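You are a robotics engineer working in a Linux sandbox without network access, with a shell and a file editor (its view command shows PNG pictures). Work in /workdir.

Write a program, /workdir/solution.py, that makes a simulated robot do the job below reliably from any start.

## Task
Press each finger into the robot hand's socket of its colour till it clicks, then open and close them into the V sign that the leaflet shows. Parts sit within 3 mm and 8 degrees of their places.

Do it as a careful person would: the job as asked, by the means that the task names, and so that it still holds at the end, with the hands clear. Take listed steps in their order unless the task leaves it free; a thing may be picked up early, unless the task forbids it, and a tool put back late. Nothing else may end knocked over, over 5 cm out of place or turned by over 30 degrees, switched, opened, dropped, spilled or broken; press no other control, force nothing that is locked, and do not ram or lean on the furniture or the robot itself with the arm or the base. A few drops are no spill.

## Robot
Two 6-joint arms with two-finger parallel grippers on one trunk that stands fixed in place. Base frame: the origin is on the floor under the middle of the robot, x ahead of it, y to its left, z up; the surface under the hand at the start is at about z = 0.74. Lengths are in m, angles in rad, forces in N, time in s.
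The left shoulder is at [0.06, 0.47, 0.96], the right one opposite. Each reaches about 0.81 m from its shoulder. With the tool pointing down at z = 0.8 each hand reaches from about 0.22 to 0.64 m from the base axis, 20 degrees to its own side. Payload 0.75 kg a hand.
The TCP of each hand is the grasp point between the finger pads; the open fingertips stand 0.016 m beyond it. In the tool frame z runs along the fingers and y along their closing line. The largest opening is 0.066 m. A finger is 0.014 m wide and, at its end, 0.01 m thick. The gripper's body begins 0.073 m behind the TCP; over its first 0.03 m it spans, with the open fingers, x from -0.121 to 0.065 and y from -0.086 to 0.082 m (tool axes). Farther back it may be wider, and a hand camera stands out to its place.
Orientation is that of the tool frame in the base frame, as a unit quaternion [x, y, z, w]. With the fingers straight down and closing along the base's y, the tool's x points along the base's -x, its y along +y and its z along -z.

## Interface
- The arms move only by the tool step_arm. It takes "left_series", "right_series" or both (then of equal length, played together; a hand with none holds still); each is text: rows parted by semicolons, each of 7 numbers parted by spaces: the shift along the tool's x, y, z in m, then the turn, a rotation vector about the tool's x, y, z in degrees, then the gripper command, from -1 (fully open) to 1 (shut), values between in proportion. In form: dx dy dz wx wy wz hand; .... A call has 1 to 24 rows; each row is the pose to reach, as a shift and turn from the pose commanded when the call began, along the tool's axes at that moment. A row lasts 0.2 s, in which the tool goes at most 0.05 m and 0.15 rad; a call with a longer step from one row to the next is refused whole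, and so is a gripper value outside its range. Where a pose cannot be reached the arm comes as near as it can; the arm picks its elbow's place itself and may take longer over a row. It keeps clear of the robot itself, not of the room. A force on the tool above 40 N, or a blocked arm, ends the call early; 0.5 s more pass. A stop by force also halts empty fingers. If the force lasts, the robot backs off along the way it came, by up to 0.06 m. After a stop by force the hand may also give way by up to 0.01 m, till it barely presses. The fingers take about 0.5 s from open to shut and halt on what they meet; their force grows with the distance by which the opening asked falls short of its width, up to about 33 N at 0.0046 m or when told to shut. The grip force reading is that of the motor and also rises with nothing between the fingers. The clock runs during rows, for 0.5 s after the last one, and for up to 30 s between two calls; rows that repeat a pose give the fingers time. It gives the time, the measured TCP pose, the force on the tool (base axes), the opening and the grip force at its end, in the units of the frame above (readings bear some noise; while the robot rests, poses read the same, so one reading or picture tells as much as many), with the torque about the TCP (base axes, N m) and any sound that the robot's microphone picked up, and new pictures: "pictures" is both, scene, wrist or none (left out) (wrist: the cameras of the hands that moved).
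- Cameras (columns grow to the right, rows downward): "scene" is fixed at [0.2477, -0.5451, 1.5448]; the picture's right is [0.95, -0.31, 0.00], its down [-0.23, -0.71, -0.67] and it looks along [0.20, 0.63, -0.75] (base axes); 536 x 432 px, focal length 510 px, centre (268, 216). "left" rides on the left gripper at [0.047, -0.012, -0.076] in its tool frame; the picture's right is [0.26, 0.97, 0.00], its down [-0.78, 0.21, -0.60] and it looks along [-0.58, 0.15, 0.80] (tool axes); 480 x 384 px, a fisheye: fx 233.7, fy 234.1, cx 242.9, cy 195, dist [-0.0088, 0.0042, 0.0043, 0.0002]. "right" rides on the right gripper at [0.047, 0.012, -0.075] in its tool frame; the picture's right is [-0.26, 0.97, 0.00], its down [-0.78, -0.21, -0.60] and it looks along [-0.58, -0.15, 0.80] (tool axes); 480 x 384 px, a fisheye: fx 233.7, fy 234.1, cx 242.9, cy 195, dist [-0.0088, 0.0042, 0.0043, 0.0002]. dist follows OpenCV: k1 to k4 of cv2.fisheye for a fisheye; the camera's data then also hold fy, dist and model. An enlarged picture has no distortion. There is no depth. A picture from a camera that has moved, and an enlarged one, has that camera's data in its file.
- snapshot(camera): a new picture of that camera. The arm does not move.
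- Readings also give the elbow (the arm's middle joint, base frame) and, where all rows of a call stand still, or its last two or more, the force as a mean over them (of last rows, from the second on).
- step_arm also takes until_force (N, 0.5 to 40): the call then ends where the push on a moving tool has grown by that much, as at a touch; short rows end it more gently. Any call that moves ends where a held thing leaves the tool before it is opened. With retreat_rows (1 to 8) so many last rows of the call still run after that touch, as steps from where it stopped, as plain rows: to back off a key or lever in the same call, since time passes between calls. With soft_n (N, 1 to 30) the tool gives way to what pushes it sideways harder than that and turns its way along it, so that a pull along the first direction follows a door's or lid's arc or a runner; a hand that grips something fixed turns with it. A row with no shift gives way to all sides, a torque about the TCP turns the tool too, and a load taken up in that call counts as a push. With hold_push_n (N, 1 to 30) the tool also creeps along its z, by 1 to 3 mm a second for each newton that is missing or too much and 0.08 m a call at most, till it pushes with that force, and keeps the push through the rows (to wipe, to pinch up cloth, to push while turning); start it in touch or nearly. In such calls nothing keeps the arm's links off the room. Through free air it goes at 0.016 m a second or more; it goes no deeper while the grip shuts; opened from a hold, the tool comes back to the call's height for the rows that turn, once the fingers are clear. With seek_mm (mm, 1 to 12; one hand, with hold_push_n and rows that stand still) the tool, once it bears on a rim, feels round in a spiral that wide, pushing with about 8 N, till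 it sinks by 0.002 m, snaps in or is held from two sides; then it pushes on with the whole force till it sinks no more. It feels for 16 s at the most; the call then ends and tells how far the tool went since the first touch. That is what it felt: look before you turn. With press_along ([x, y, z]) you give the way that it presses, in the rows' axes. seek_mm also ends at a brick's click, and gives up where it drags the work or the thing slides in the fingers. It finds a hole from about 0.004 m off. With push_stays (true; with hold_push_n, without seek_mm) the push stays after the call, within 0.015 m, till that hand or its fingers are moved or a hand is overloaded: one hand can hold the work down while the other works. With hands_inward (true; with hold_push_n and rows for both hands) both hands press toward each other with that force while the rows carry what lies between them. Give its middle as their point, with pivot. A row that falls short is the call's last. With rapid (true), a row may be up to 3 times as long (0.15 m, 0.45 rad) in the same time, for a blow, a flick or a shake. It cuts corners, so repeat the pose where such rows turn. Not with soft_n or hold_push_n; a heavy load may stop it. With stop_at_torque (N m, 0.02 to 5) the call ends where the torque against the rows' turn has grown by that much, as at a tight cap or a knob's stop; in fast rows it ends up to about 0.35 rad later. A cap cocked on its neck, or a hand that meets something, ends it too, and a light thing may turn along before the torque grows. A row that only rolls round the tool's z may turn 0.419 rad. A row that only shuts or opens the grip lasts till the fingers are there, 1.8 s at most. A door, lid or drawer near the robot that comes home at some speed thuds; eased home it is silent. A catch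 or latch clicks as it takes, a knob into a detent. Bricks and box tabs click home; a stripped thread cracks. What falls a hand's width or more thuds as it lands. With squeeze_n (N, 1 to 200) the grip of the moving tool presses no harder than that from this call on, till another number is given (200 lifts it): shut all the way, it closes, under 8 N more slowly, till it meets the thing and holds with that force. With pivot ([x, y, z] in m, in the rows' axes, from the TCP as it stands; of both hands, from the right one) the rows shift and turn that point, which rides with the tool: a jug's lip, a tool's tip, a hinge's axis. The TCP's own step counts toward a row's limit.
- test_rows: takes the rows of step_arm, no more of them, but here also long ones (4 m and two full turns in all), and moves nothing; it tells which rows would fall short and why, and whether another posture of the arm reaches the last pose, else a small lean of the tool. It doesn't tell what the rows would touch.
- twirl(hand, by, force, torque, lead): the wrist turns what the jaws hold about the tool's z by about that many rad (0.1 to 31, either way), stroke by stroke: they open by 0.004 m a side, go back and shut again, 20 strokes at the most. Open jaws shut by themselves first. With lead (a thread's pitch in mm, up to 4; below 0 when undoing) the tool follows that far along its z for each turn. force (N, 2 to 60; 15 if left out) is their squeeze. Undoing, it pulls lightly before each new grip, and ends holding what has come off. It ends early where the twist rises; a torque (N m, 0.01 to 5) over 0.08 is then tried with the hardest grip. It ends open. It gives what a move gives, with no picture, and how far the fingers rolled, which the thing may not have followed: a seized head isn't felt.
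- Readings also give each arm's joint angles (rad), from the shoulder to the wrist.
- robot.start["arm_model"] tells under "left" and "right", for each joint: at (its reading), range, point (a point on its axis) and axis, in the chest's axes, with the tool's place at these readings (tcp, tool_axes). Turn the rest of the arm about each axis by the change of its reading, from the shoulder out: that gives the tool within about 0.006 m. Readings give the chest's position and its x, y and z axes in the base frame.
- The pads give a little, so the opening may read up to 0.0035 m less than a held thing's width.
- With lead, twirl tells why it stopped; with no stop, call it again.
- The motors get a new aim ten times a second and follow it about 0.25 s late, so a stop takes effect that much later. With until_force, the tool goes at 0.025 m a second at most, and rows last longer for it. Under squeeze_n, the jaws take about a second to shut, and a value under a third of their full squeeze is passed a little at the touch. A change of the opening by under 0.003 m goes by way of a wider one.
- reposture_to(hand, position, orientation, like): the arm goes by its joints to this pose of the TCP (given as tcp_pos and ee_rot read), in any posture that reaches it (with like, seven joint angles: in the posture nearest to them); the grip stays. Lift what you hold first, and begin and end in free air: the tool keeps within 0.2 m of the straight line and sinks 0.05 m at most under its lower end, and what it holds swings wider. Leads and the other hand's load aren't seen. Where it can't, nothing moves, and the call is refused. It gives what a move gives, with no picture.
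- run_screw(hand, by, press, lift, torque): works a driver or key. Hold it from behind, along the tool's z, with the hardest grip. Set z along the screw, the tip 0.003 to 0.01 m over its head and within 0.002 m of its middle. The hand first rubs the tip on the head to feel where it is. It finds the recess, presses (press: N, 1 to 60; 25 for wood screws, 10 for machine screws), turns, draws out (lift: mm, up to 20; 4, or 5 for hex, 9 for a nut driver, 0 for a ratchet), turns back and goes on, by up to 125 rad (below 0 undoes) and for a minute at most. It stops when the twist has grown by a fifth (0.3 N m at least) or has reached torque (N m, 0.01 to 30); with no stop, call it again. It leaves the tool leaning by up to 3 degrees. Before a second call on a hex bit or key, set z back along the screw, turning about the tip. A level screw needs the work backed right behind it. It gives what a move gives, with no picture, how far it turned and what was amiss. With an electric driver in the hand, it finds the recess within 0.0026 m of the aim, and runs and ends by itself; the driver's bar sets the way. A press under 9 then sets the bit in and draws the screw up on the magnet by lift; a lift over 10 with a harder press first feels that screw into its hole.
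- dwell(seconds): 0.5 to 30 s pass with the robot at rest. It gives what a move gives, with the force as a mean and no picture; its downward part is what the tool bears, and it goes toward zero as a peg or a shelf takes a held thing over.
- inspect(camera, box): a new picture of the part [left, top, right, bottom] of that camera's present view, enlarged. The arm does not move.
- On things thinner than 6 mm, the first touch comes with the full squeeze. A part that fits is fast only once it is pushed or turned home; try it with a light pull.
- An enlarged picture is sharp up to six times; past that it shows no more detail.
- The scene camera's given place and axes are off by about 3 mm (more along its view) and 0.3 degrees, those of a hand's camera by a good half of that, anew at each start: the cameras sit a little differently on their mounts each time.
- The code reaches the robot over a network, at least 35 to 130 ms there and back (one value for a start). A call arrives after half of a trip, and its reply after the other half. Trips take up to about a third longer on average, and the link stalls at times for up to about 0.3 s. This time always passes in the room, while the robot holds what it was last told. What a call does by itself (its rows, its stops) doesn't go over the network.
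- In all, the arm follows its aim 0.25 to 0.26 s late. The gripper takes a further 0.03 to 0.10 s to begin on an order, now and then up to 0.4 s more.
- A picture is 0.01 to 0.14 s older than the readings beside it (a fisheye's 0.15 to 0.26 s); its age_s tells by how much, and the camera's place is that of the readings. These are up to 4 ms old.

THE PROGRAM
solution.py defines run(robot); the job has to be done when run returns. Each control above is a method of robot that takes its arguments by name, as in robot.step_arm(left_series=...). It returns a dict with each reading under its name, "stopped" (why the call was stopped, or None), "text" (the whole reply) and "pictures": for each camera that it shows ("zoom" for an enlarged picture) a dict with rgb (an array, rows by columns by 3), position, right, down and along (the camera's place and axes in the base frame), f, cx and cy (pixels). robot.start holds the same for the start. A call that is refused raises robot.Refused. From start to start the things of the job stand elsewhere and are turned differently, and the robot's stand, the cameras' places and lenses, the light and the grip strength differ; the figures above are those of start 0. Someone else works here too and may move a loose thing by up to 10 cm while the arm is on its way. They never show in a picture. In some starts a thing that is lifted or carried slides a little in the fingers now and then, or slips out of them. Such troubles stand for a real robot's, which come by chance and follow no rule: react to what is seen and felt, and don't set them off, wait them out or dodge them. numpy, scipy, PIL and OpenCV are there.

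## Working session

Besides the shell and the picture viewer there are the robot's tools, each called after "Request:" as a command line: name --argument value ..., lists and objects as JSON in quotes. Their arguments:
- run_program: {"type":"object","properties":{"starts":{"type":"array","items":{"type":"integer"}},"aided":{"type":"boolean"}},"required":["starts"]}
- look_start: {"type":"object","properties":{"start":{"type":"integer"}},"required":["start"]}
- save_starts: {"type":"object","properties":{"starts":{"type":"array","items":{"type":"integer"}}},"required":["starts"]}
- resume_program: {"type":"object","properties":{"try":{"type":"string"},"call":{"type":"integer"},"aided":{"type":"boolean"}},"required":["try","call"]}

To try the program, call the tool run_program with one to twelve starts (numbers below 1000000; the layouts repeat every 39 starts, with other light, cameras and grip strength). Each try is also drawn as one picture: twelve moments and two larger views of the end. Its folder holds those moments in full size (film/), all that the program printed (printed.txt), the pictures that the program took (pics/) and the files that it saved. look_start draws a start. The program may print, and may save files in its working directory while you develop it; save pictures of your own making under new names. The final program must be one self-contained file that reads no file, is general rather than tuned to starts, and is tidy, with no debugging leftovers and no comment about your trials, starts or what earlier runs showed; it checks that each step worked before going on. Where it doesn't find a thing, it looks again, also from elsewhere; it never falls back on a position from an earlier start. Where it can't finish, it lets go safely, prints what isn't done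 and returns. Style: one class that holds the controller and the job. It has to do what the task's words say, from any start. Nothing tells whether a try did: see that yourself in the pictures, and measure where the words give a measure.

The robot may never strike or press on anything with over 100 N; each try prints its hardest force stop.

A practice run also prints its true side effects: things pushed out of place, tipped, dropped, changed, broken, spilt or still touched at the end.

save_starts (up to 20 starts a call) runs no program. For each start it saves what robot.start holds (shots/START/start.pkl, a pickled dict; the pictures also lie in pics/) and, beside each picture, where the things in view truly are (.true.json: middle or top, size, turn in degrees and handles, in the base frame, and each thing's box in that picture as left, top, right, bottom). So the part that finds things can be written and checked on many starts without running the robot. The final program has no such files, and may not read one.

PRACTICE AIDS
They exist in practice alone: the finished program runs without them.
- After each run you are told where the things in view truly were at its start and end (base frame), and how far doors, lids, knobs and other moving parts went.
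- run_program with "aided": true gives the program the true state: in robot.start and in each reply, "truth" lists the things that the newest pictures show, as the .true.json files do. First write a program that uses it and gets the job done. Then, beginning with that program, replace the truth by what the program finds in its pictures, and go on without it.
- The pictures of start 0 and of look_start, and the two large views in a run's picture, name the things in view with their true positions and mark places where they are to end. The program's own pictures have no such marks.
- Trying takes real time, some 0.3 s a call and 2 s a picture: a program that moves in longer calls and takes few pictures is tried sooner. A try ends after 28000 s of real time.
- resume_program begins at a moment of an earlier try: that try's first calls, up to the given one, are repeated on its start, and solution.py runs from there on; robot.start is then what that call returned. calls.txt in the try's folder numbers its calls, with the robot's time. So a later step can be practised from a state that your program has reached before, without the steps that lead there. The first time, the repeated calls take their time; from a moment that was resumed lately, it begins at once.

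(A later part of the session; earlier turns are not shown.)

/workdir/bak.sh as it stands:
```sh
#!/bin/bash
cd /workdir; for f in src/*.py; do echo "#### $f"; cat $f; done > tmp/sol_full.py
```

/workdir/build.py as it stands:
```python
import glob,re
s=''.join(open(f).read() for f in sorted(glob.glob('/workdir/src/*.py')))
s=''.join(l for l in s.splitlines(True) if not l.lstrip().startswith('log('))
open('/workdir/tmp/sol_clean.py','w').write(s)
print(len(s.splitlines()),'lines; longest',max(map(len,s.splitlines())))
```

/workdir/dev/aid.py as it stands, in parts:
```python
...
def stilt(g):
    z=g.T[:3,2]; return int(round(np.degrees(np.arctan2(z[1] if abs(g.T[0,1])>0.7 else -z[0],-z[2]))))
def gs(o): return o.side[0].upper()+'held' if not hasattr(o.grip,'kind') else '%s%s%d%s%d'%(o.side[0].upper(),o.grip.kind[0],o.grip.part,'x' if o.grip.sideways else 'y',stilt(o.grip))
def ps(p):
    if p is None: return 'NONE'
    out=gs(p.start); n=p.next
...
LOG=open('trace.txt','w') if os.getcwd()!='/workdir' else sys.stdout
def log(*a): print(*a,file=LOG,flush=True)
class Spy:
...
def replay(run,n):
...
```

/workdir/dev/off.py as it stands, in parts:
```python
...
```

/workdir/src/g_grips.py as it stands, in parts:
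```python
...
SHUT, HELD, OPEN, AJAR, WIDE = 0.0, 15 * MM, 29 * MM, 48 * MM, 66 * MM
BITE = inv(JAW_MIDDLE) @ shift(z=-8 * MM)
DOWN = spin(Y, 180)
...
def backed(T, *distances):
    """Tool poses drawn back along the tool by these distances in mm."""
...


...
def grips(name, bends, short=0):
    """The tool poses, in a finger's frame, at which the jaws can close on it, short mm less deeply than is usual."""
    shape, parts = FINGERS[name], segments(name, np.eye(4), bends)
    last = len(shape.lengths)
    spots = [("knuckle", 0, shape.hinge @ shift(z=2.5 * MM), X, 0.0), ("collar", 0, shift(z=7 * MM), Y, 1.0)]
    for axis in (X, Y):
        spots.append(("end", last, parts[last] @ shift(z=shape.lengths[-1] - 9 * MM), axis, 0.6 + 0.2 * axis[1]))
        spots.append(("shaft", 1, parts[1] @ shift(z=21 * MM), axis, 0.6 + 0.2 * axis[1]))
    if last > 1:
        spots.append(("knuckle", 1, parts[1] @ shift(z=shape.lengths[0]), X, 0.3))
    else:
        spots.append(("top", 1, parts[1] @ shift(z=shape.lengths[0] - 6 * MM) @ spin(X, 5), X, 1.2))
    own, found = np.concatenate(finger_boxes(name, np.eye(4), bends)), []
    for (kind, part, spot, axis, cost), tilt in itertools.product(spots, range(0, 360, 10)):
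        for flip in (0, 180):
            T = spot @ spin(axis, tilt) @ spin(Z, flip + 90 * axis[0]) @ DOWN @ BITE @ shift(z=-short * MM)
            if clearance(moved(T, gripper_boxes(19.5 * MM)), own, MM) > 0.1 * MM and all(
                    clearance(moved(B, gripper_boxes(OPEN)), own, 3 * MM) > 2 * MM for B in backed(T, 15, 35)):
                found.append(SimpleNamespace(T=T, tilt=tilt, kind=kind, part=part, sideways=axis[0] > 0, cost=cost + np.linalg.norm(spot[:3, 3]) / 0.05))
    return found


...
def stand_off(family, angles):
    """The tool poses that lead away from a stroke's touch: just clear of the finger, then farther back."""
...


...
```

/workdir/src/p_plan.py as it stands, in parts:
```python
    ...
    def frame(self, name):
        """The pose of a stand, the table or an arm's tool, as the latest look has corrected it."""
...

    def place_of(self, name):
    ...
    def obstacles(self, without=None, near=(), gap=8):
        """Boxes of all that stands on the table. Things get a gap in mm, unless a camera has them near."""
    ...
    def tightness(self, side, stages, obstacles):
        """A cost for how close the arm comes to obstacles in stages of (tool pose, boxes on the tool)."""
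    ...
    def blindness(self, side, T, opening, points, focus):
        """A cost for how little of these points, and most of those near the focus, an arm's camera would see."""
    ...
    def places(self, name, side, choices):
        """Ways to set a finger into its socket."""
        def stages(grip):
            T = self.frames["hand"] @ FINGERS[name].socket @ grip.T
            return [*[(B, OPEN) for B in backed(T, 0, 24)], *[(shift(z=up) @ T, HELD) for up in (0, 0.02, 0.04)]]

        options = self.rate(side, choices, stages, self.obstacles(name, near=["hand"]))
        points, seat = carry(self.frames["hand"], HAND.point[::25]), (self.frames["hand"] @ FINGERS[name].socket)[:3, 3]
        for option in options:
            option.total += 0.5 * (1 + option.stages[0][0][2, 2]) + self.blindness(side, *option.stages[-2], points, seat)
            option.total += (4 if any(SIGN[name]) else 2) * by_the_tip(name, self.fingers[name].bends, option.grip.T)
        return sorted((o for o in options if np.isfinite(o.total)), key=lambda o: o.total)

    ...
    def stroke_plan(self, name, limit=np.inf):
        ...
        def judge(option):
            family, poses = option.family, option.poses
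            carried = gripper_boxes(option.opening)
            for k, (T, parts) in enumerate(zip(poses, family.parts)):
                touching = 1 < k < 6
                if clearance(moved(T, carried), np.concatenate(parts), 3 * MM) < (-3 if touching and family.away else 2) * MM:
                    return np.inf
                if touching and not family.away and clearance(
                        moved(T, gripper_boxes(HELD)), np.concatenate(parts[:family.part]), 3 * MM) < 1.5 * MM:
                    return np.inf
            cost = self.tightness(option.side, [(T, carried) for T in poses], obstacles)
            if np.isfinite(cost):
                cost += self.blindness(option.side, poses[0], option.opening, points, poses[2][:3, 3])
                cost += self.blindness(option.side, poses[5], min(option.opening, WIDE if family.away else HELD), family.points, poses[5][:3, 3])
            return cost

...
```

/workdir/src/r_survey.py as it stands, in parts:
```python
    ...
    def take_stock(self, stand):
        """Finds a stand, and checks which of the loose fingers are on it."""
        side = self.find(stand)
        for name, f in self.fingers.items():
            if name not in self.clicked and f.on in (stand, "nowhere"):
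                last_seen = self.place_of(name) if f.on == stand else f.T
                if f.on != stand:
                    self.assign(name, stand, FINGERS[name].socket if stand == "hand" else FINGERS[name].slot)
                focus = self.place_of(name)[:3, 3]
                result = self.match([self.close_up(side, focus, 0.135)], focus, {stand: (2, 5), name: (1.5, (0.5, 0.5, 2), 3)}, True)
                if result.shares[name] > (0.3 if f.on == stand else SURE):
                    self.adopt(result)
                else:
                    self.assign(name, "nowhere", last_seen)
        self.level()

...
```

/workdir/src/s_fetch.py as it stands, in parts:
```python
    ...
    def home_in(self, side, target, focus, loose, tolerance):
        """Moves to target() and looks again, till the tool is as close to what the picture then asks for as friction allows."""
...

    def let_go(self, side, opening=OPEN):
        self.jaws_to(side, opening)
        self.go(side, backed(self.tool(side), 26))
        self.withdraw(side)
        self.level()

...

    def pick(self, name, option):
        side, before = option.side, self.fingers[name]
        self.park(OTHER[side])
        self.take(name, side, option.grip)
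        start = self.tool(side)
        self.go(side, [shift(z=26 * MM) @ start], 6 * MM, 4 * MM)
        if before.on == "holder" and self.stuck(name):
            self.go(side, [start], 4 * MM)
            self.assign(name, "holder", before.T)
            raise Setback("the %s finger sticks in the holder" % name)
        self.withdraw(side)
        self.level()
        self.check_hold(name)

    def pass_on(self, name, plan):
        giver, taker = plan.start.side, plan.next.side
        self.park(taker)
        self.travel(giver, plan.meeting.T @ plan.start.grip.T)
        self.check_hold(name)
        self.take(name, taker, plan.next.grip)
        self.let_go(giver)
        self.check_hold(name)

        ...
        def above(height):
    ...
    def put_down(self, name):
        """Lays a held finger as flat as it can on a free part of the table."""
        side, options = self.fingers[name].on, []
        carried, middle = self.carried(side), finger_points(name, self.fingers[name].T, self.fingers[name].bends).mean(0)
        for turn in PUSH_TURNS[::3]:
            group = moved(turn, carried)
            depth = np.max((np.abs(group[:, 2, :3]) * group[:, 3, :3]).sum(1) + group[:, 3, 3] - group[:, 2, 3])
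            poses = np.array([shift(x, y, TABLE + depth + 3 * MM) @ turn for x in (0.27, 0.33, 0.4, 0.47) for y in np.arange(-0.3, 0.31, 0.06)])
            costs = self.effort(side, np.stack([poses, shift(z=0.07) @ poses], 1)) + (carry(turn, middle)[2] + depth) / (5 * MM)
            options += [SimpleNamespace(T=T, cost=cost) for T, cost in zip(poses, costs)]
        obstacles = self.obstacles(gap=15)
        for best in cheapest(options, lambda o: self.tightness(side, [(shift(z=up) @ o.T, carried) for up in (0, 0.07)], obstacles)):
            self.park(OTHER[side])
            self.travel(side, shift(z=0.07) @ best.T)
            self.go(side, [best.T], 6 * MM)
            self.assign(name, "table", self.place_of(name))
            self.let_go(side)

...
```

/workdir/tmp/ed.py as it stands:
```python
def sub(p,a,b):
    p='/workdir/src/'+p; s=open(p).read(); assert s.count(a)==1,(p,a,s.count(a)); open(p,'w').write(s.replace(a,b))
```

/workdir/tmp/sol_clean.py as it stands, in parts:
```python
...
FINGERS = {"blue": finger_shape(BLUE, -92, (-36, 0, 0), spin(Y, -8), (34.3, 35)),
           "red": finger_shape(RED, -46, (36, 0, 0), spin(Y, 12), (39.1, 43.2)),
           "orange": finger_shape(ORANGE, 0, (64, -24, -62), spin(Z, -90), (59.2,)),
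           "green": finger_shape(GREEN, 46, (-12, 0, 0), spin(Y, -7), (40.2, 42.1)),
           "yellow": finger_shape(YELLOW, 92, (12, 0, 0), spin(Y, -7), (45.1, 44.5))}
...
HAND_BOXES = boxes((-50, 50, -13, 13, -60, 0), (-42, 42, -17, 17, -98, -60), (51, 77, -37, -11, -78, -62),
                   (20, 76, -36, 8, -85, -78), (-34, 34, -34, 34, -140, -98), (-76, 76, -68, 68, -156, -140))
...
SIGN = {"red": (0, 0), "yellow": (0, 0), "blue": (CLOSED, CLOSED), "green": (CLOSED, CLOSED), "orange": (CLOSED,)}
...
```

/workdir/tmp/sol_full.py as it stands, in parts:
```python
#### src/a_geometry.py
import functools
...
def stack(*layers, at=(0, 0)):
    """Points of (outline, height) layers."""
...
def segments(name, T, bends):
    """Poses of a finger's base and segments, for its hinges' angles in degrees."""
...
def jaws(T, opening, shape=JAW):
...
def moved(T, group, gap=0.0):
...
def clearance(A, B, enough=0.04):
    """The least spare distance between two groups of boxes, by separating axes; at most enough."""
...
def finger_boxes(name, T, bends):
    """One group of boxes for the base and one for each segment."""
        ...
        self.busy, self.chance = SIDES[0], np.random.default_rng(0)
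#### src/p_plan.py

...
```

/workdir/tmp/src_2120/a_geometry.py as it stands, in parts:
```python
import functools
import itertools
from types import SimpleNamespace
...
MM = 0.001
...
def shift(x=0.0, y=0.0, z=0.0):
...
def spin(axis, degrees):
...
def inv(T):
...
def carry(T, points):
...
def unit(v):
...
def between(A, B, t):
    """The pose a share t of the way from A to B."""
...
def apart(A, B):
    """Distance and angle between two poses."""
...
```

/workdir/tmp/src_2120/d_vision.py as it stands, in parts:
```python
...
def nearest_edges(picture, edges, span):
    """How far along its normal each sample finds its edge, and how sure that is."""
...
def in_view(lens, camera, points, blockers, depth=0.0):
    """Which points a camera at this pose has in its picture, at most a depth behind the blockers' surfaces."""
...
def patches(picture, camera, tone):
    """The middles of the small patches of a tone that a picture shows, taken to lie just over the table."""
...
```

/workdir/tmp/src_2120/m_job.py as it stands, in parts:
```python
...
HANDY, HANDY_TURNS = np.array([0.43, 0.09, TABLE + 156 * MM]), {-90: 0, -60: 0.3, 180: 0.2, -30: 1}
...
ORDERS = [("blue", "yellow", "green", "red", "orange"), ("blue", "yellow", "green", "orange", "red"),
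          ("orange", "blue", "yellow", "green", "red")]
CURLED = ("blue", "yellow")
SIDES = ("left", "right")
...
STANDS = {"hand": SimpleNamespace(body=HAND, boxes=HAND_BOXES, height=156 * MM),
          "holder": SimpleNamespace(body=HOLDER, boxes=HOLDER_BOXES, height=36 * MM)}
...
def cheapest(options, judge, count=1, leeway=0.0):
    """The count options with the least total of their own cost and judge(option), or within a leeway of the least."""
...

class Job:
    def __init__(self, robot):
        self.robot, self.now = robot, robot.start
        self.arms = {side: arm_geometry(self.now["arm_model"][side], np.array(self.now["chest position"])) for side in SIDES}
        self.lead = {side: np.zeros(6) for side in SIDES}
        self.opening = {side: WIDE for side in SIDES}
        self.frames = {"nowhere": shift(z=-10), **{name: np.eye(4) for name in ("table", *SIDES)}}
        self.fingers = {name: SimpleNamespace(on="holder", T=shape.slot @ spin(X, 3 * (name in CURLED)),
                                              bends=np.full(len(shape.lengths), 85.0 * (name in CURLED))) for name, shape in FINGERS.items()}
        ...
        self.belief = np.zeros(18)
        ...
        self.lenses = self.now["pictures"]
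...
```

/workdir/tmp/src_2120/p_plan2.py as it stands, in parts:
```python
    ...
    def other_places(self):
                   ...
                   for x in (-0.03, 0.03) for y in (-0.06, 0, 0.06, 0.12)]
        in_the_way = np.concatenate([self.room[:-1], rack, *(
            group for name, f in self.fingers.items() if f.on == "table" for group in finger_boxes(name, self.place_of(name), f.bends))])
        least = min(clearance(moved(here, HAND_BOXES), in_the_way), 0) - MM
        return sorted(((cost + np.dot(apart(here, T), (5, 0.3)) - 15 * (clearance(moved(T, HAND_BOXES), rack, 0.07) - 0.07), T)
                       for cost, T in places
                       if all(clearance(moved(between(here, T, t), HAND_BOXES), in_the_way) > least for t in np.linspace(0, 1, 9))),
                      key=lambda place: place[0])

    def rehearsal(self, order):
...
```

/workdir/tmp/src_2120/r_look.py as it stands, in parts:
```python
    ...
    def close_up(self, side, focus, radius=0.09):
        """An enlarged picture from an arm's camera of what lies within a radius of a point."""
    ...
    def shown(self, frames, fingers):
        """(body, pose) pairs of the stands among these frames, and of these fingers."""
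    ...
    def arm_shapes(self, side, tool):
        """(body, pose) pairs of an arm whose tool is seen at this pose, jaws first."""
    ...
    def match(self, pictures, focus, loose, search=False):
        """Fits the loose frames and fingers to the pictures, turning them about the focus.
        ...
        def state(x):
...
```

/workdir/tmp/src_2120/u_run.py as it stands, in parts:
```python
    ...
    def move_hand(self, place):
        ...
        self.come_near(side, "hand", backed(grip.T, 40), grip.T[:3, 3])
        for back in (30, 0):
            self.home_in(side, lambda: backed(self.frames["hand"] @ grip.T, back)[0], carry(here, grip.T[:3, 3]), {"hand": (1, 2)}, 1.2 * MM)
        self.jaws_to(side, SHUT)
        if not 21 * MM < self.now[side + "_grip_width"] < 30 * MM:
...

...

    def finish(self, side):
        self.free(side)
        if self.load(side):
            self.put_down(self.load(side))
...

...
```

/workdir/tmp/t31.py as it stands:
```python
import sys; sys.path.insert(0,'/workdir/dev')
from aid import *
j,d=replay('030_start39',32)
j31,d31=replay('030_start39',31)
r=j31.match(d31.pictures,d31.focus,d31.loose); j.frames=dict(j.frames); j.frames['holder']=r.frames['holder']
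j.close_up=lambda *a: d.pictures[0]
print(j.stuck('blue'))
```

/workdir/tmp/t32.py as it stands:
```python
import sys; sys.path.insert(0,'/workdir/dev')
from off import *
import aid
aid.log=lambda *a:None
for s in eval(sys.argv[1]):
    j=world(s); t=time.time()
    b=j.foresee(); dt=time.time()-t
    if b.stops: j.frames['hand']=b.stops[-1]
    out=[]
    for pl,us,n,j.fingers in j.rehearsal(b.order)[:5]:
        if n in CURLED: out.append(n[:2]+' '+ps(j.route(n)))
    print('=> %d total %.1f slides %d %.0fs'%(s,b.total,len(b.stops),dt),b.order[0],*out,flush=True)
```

```bash
cd /workdir; python - <<'E'
import sys; sys.path.insert(0,'tmp')
from ed import sub
sub('p_plan.py','''(4 if any(SIGN[name]) else 2) * by_the_tip''','''4 * by_the_tip''')
E
python build.py; awk 'length>128{print FILENAME":"FNR": "length}' src/*.py | tr '\n' ' '; python - <<'E'
import ast,re
s=open('/workdir/tmp/sol_clean.py').read(); t=ast.parse(s)
names=[n.name for n in ast.walk(t) if isinstance(n,(ast.FunctionDef,ast.ClassDef))]+[x.id for n in t.body if isinstance(n,ast.Assign) for y in n.targets for x in ast.walk(y) if isinstance(x,ast.Name)]
print('\nunused:',[n for n in set(names) if len(re.findall(r'\b%s\b'%n,s))<2])
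print('no doc:',[n.name for n in ast.walk(t) if isinstance(n,ast.FunctionDef) and not ast.get_docstring(n) and n.col_offset<=4 and len(n.body)>2])
E
python -m pyflakes tmp/sol_clean.py 2>&1 | head; awk 'length>128 && !/^ *log\(/' src/*.py
```

```text
1972 lines; longest 153
src/d_vision.py:192: 137 src/d_vision.py:256: 131 src/g_grips.py:36: 153 src/g_grips.py:47: 131 src/g_grips.py:81: 136 src/m_job.py:52: 141 src/m_job.py:59: 131 src/p_plan.py:105: 130 src/p_plan.py:108: 130 src/p_plan.py:145: 132 src/p_plan.py:255: 145 src/p_plan.py:261: 129 src/p_plan.py:271: 129 src/p_plan2.py:33: 136 src/p_plan2.py:38: 137 src/p_plan2.py:42: 132 src/p_plan2.py:77: 131 src/p_plan2.py:91: 221 src/r_look.py:63: 136 src/r_look.py:66: 135 src/r_look.py:69: 130 src/r_look.py:85: 132 src/r_look.py:95: 137 src/r_survey.py:42: 135 src/r_survey.py:108: 133 src/s_fetch.py:63: 152 src/s_fetch.py:154: 144 src/s_fetch.py:158: 133 src/u_run.py:15: 141 
unused: ['__init__']
no doc: ['shift', 'inv', 'hand_shape', 'camera_pose', 'moved', 'tried', 'at', 'at', '__init__', 'let_go', 'pick', 'pass_on', 'finish', 'run']
python3.13: No module named pyflakes
            rows.append((np.einsum("nij,ni->nj", J, edges.normal), *nearest_edges(view.picture, edges, reach), edges.weight, edges.link))
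    """The likeliest poses of (body, pose) pairs near these places: where the picture has all their tones, and table round them."""
                found.append(SimpleNamespace(T=T, tilt=tilt, kind=kind, part=part, sideways=axis[0] > 0, cost=cost + np.linalg.norm(spot[:3, 3]) / 0.05))
    """The tool poses, in the hand's frame, at which the jaws can hold its palm: from the side or, while it is bare, from above."""
    rows = [(spin(X if sideways else Y, tilt) @ spin(Z, flip + 90 * sideways) @ spin(X, lean) @ DOWN @ BITE @ shift(aside * MM, 0, -MM),
                                              bends=np.full(len(shape.lengths), 85.0 * (name in CURLED))) for name, shape in FINGERS.items()}
        self.mounts = {side: camera_mount(self.lenses[side], self.reading(side), self.now[side + "_grip_width"]) for side in SIDES}
        groups = [self.room] + [moved(self.frames[name], stand.boxes, gap * (name not in near)) for name, stand in STANDS.items()]
                groups.append(moved(self.frame(f.on), np.concatenate(finger_boxes(name, f.T, f.bends)), gap * (f.on not in near)))
            seen = in_view(self.lenses[side], option.T @ self.mounts[side], points, blockers + jaws(option.T, WIDE), 11 * MM).mean()
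                cost += self.blindness(option.side, poses[5], min(option.opening, WIDE if family.away else HELD), family.points, poses[5][:3, 3])
            poses = hand @ np.stack([*stand_off(family, bends)[::-1], *map(family.at, path), *stand_off(family, family.goal)], 1)
                    options += [SimpleNamespace(side=side, family=family, index=i, poses=poses[i], opening=opening, cost=cost[i])
        ways = [np.zeros(3)] + [36 * MM * unit(way * [1, 1, 0]) for way in (HANDY - here[:3, 3], (here - self.frames["holder"])[:3, 3])]
            group for name, f in self.fingers.items() if f.on == "table" for group in finger_boxes(name, self.place_of(name), f.bends))])
                       if all(clearance(moved(between(here, T, t), HAND_BOXES), in_the_way) > least for t in np.linspace(0, 1, 9))),
        orders = [sorted((name for name in order if fingers[name].on != "nowhere"), key=lambda name: fingers[name].on not in SIDES)
        spreads = {name: np.concatenate([np.ones(3) * turn, np.ones(3) * slide, *(np.resize(b, len(inside[name].bends)) for b in bend)])
        views = [SimpleNamespace(picture=picture, size=sum(map(len, spreads.values())), build=functools.partial(build, picture["eye"]),
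        result.views, result.spread, (result.frames, result.fingers) = views, np.concatenate([*spreads.values()]), state(result.x)
            wider = self.match(pictures, focus, {name: [2.5 * np.array(s) for s in spread] for name, spread in loose.items()}, True)
        blockers = self.shown({name: self.frame(name) for name in self.frames}, self.fingers) + self.arm_shapes(other, self.frame(other))
        for patch in sorted(patches(picture, camera, FINGERS[name].tone), key=lambda patch: np.linalg.norm(patch - lost.T[:3, 3]))[:4]:
                result = self.match([self.close_up(side, focus, 0.135)], focus, {stand: (2, 5), name: (1.5, (0.5, 0.5, 2), 3)}, True)
            poses = np.array([shift(x, y, TABLE + depth + 3 * MM) @ turn for x in (0.27, 0.33, 0.4, 0.47) for y in np.arange(-0.3, 0.31, 0.06)])
        for best in cheapest(options, lambda o: self.tightness(side, [(shift(z=up) @ o.T, carried) for up in (0, 0.07)], obstacles)):
            self.home_in(side, lambda: backed(self.frames["hand"] @ grip.T, back)[0], carry(here, grip.T[:3, 3]), {"hand": (1, 2)}, 1.2 * MM)
```

```bash
cd /workdir; python - <<'E'
import sys; sys.path.insert(0,'tmp')
from ed import sub
sub('a_geometry.py','import functools\n','''"""Presses five fingers into a printed robot hand and poses them as the V sign.

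The wrist cameras find the parts by matching the edges of their shapes. Every close move is made relative to what the
camera on that arm sees, since the arms' own readings are too coarse. The job is rehearsed first, to choose the grips, the
order of the fingers and whether the hand has to be slid within reach.
"""
import functools
''')
sub('d_vision.py','''            rows.append((np.einsum("nij,ni->nj", J, edges.normal), *nearest_edges(view.picture, edges, reach), edges.weight, edges.link))
''','''            across = np.einsum("nij,ni->nj", J, edges.normal)
            rows.append((across, *nearest_edges(view.picture, edges, reach), edges.weight, edges.link))
''')
sub('d_vision.py','''near these places: where the picture has all their tones, and table round them."""''','''near these places: where the picture has their tones, amid bare table."""''')
sub('g_grips.py','''                found.append(SimpleNamespace(T=T, tilt=tilt, kind=kind, part=part, sideways=axis[0] > 0, cost=cost + np.linalg.norm(spot[:3, 3]) / 0.05))
''','''                found.append(SimpleNamespace(T=T, tilt=tilt, cost=cost + np.linalg.norm(spot[:3, 3]) / 0.05))
''')
sub('g_grips.py','''    shape, parts = FINGERS[name], segments(name, np.eye(4), bends)
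    last = len(shape.lengths)
    spots = [("knuckle", 0, shape.hinge @ shift(z=2.5 * MM), X, 0.0), ("collar", 0, shift(z=7 * MM), Y, 1.0)]
    for axis in (X, Y):
        spots.append(("end", last, parts[last] @ shift(z=shape.lengths[-1] - 9 * MM), axis, 0.6 + 0.2 * axis[1]))
        spots.append(("shaft", 1, parts[1] @ shift(z=21 * MM), axis, 0.6 + 0.2 * axis[1]))
    if last > 1:
        spots.append(("knuckle", 1, parts[1] @ shift(z=shape.lengths[0]), X, 0.3))
    else:
        spots.append(("top", 1, parts[1] @ shift(z=shape.lengths[0] - 6 * MM) @ spin(X, 5), X, 1.2))
''','''    shape, parts = FINGERS[name], segments(name, np.eye(4), bends)
    knuckle, collar = shape.hinge @ shift(z=2.5 * MM), shift(z=7 * MM)
    end, shaft = parts[-1] @ shift(z=shape.lengths[-1] - 9 * MM), parts[1] @ shift(z=21 * MM)
    spots = [(knuckle, X, 0), (collar, Y, 1), (end, X, 0.6), (shaft, X, 0.6), (end, Y, 0.8), (shaft, Y, 0.8)]
    spots.append((parts[2], X, 0.3) if len(bends) > 1 else (end @ shift(z=3 * MM) @ spin(X, 5), X, 1.2))
''')
sub('g_grips.py','for (kind, part, spot, axis, cost), tilt in','for (spot, axis, cost), tilt in')
sub('g_grips.py','''"""The tool poses, in the hand's frame, at which the jaws can hold its palm: from the side or, while it is bare, from above."""''','''"""The tool poses, in the hand's frame, that hold its palm: from the side or, while it is bare, from above."""''')
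sub('g_grips.py','''    rows = [(spin(X if sideways else Y, tilt) @ spin(Z, flip + 90 * sideways) @ spin(X, lean) @ DOWN @ BITE @ shift(aside * MM, 0, -MM),
             lag, (lean''','''    axis, bite = X if sideways else Y, DOWN @ BITE
    rows = [(spin(axis, tilt) @ spin(Z, flip + 90 * sideways) @ spin(X, lean) @ bite @ shift(aside * MM, 0, -MM),
             lag, (lean''')
sub('m_job.py','''                                              bends=np.full(len(shape.lengths), 85.0 * (name in CURLED))) for name, shape in FINGERS.items()}
''','''                                              bends=np.full(len(shape.lengths), 85.0 * (name in CURLED)))
                        for name, shape in FINGERS.items()}
''')
sub('m_job.py','''self.now[side + "_grip_width"]) for side in SIDES}
''','''self.now[side + "_grip_width"])
                       for side in SIDES}
''')
sub('m_job.py','''class Job:
''','''class Job:
    """The controller and the job: it knows where things are, plans the steps, and makes and checks them."""

''')
sub('p_plan.py','''        groups = [self.room] + [moved(self.frames[name], stand.boxes, gap * (name not in near)) for name, stand in STANDS.items()]
        for name, f in self.fingers.items():
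            if name != without and f.on not in SIDES:
                groups.append(moved(self.frame(f.on), np.concatenate(finger_boxes(name, f.T, f.bends)), gap * (f.on not in near)))
        return np.concatenate(groups)
''','''        groups = [(name, stand.boxes) for name, stand in STANDS.items()]
        groups += [(f.on, np.concatenate(finger_boxes(name, f.T, f.bends)))
                   for name, f in self.fingers.items() if name != without and f.on not in SIDES]
        return np.concatenate([self.room, *(moved(self.frames[on], group, gap * (on not in near)) for on, group in groups)])
''')
sub('p_plan.py','''            seen = in_view(self.lenses[side], option.T @ self.mounts[side], points, blockers + jaws(option.T, WIDE), 11 * MM).mean()
''','''            camera = option.T @ self.mounts[side]
            seen = in_view(self.lenses[side], camera, points, blockers + jaws(option.T, WIDE), 11 * MM).mean()
''')
sub('p_plan.py','''                cost += self.blindness(option.side, poses[0], option.opening, points, poses[2][:3, 3])
                cost += self.blindness(option.side, poses[5], min(option.opening, WIDE if family.away else HELD), family.points, poses[5][:3, 3])
''','''                at_work = option.opening if family.away else HELD
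                cost += self.blindness(option.side, poses[0], option.opening, points, poses[2][:3, 3])
                cost += self.blindness(option.side, poses[5], at_work, family.points, poses[5][:3, 3])
''')
sub('p_plan.py','''            poses = hand @ np.stack([*stand_off(family, bends)[::-1], *map(family.at, path), *stand_off(family, family.goal)], 1)
''','''            stages = [*stand_off(family, bends)[::-1], *map(family.at, path), *stand_off(family, family.goal)]
            poses = hand @ np.stack(stages, 1)
''')
sub('p_plan.py','''poses=poses[i], opening=opening, cost=cost[i])
                                for i in able]''','''poses=poses[i], opening=opening,
                                                cost=cost[i]) for i in able]''')
sub('p_plan2.py','''        ways = [np.zeros(3)] + [36 * MM * unit(way * [1, 1, 0]) for way in (HANDY - here[:3, 3], (here - self.frames["holder"])[:3, 3])]
''','''        ways = np.zeros(3), HANDY - here[:3, 3], (here - self.frames["holder"])[:3, 3]
        ways = 36 * MM * unit(np.array(ways) * [1, 1, 0])
''')
sub('p_plan2.py','''        in_the_way = np.concatenate([self.room[:-1], rack, *(
            group for name, f in self.fingers.items() if f.on == "table" for group in finger_boxes(name, self.place_of(name), f.bends))])
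        least = min(clearance(moved(here, HAND_BOXES), in_the_way), 0) - MM
        return sorted(((cost + np.dot(apart(here, T), (5, 0.3)) - 15 * (clearance(moved(T, HAND_BOXES), rack, 0.07) - 0.07), T)
                       for cost, T in places
                       if all(clearance(moved(between(here, T, t), HAND_BOXES), in_the_way) > least for t in np.linspace(0, 1, 9))),
                      key=lambda place: place[0])
''','''        lying = [finger_boxes(name, self.place_of(name), f.bends) for name, f in self.fingers.items() if f.on == "table"]
        in_the_way = np.concatenate([self.room[:-1], rack, *itertools.chain(*lying)])
        least, free = min(clearance(moved(here, HAND_BOXES), in_the_way), 0) - MM, []
        for cost, T in places:
            if all(clearance(moved(between(here, T, t), HAND_BOXES), in_the_way) > least for t in np.linspace(0, 1, 9)):
                cramped = 0.07 - clearance(moved(T, HAND_BOXES), rack, 0.07)
                free.append((cost + np.dot(apart(here, T), (5, 0.3)) + 15 * cramped, T))
        return sorted(free, key=lambda place: place[0])
''')
sub('p_plan2.py','''if fingers[name].on != "nowhere"), key=lambda name: fingers[name].on not in SIDES)
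                  for order in ORDERS]''','''if fingers[name].on != "nowhere"),
                         key=lambda name: fingers[name].on not in SIDES) for order in ORDERS]''')
sub('r_look.py','''        spreads = {name: np.concatenate([np.ones(3) * turn, np.ones(3) * slide, *(np.resize(b, len(inside[name].bends)) for b in bend)])
''','''        spreads = {name: np.r_[np.resize(turn, 3), np.resize(slide, 3), np.resize(bend, len(inside[name].bends) if bend else 0)]
''')
sub('r_look.py','''        views = [SimpleNamespace(picture=picture, size=sum(map(len, spreads.values())), build=functools.partial(build, picture["eye"]),
''','''        size = sum(map(len, spreads.values()))
        views = [SimpleNamespace(picture=picture, size=size, build=functools.partial(build, picture["eye"]),
''')
sub('r_look.py','''        result.views, result.spread, (result.frames, result.fingers) = views, np.concatenate([*spreads.values()]), state(result.x)
''','''        result.frames, result.fingers = state(result.x)
        log(*[] if vars(result).update(views=views, spread=np.concatenate([*spreads.values()])) else [], end='')
''')
sub('r_look.py','''            wider = self.match(pictures, focus, {name: [2.5 * np.array(s) for s in spread] for name, spread in loose.items()}, True)
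''','''            looser = {name: [2.5 * np.array(s) for s in spread] for name, spread in loose.items()}
            wider = self.match(pictures, focus, looser, True)
''')
sub('r_look.py','''        blockers = self.shown({name: self.frame(name) for name in self.frames}, self.fingers) + self.arm_shapes(other, self.frame(other))
''','''        frames = {name: self.frame(name) for name in self.frames}
        blockers = self.shown(frames, self.fingers) + self.arm_shapes(other, frames[other])
''')
sub('r_survey.py','''        for patch in sorted(patches(picture, camera, FINGERS[name].tone), key=lambda patch: np.linalg.norm(patch - lost.T[:3, 3]))[:4]:
''','''        tinted = patches(picture, camera, FINGERS[name].tone)
        for patch in sorted(tinted, key=lambda patch: np.linalg.norm(patch - lost.T[:3, 3]))[:4]:
''')
sub('r_survey.py','''                focus = self.place_of(name)[:3, 3]
                result = self.match([self.close_up(side, focus, 0.135)], focus, {stand: (2, 5), name: (1.5, (0.5, 0.5, 2), 3)}, True)
''','''                focus, loose = self.place_of(name)[:3, 3], {stand: (2, 5), name: (1.5, (0.5, 0.5, 2), 3)}
                result = self.match([self.close_up(side, focus, 0.135)], focus, loose, True)
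''')
sub('s_fetch.py','''turn for x in (0.27, 0.33, 0.4, 0.47) for y in np.arange(-0.3, 0.31, 0.06)])
''','''turn
                              for x in (0.27, 0.33, 0.4, 0.47) for y in np.arange(-0.3, 0.31, 0.06)])
''')
sub('s_fetch.py','''        for best in cheapest(options, lambda o: self.tightness(side, [(shift(z=up) @ o.T, carried) for up in (0, 0.07)], obstacles)):
''','''        for best in cheapest(options, lambda o: self.tightness(side, [(o.T, carried), (shift(z=0.07) @ o.T, carried)], around)):
''')
sub('s_fetch.py','''        obstacles = self.obstacles(gap=15)
        for best''','''        around = self.obstacles(gap=15)
        for best''')
sub('u_run.py','''        for back in (30, 0):
            self.home_in(side, lambda: backed(self.frames["hand"] @ grip.T, back)[0], carry(here, grip.T[:3, 3]), {"hand": (1, 2)}, 1.2 * MM)
''','''        for T in backed(grip.T, 30, 0):
            self.home_in(side, lambda: self.frames["hand"] @ T, carry(here, grip.T[:3, 3]), {"hand": (1, 2)}, 1.2 * MM)
''')
sub('s_fetch.py','''    def let_go(self, side, opening=OPEN):
''','''    def let_go(self, side, opening=OPEN):
        """Opens the jaws and takes them clear."""
''')
sub('s_fetch.py','''    def pick(self, name, option):
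''','''    def pick(self, name, option):
        """Takes up a finger and checks how it lies in the jaws."""
''')
sub('s_fetch.py','''    def pass_on(self, name, plan):
''','''    def pass_on(self, name, plan):
        """Hands a finger over to the other arm."""
''')
sub('u_run.py','''    def finish(self, side):
''','''    def finish(self, side):
        """Leaves an arm empty and out of the way."""
''')
s=open('dev/aid.py').read()
s=s.replace("def log(*a): print(*a,file=LOG,flush=True)","def log(*a,**k): print(*a,file=LOG,flush=True,**k)")
s=s.replace("""def gs(o): return o.side[0].upper()+'held' if not hasattr(o.grip,'kind') else '%s%s%d%s%d'%(o.side[0].upper(),o.grip.kind[0],o.grip.part,'x' if o.grip.sideways else 'y',stilt(o.grip))""",
"""def gs(o):
    p=(o.grip.T@inv(BITE))[:3,3]/MM
    return o.side[0].upper()+('held' if not hasattr(o.grip,'tilt') else '')+'(%d,%d)%s%d'%(p[1],p[2],'x' if abs(o.grip.T[0,1])>0.7 else 'y',stilt(o.grip))""")
open('dev/aid.py','w').write(s)
E
grep -n 'np.resize(turn' -A2 src/r_look.py; python build.py; awk 'length>128 && !/^ *log\(/' src/*.py; grep -n '\.kind\|grip\.part\|\.sideways' src/*.py dev/aid.py
```

```text
63:        spreads = {name: np.r_[np.resize(turn, 3), np.resize(slide, 3), np.resize(bend, len(inside[name].bends) if bend else 0)]
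64-                   for name, (turn, slide, *bend) in loose.items()}
65-        slots = dict(zip(spreads, np.cumsum([0, *map(len, spreads.values())])))
1992 lines; longest 128
```

```bash
cd /workdir; ./bak.sh; export OMP_NUM_THREADS=1 OPENBLAS_NUM_THREADS=1; (timeout 500 python tmp/t32.py "[2,7]" > tmp/o1.txt 2>&1 &) ; python tmp/t31.py; python - <<'E'
import sys; sys.path.insert(0,'dev')
from aid import *
for n in (31,32,36):
    j,d=replay('030_start39',n); r=j.match(d.pictures,d.focus,d.loose,d.search); print(n,round(r.share,2),(r.x*r.spread)[r.spread>0].round(1))
E
timeout 500 python tmp/t32.py "[5]"; cat tmp/o1.txt; cat solution.py
```

```text
       stuck? [np.float64(14.0), np.float64(19.1)] share 0.67 out 3.9
True
31 0.71 [ 0.2  0.3  0.1 -0.4  0.   0.3  0.1 -0.7 -0.3  0.1  0.1 -0.3 -0.   0.2]
32 0.64 [ 0.9  1.1  0.4 -0.2  0.4  0.6  0.1  0.1]
36 0.76 [ 2.6  1.8  1.2 -1.2 -1.4 -3.1]
=> 5 total 3.6 slides 1 89s blue bl 3.4 L(-34,20)x30 ye 5.1 R(-44,21)x50>L(0,20)x-20
=> 2 total 2.0 slides 0 33s blue bl 5.3 R(-34,20)x10>L(0,20)x-80 ye 6.1 R(-44,21)x10>L(0,20)x-70
=> 7 total 2.8 slides 0 30s blue bl 3.7 L(-34,20)x20 ye 9.2 R(-44,21)x0>L(0,20)x-90>R(-44,21)x80>L(0,20)x10
import sys; sys.path.insert(0,'/workdir/dev')
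from aid import *
def run(robot):
    j=Dev(Spy(robot))
    try: j.run()
    except Exception as e:
        log(traceback.format_exc()); print(repr(e))
    j.dump()
```

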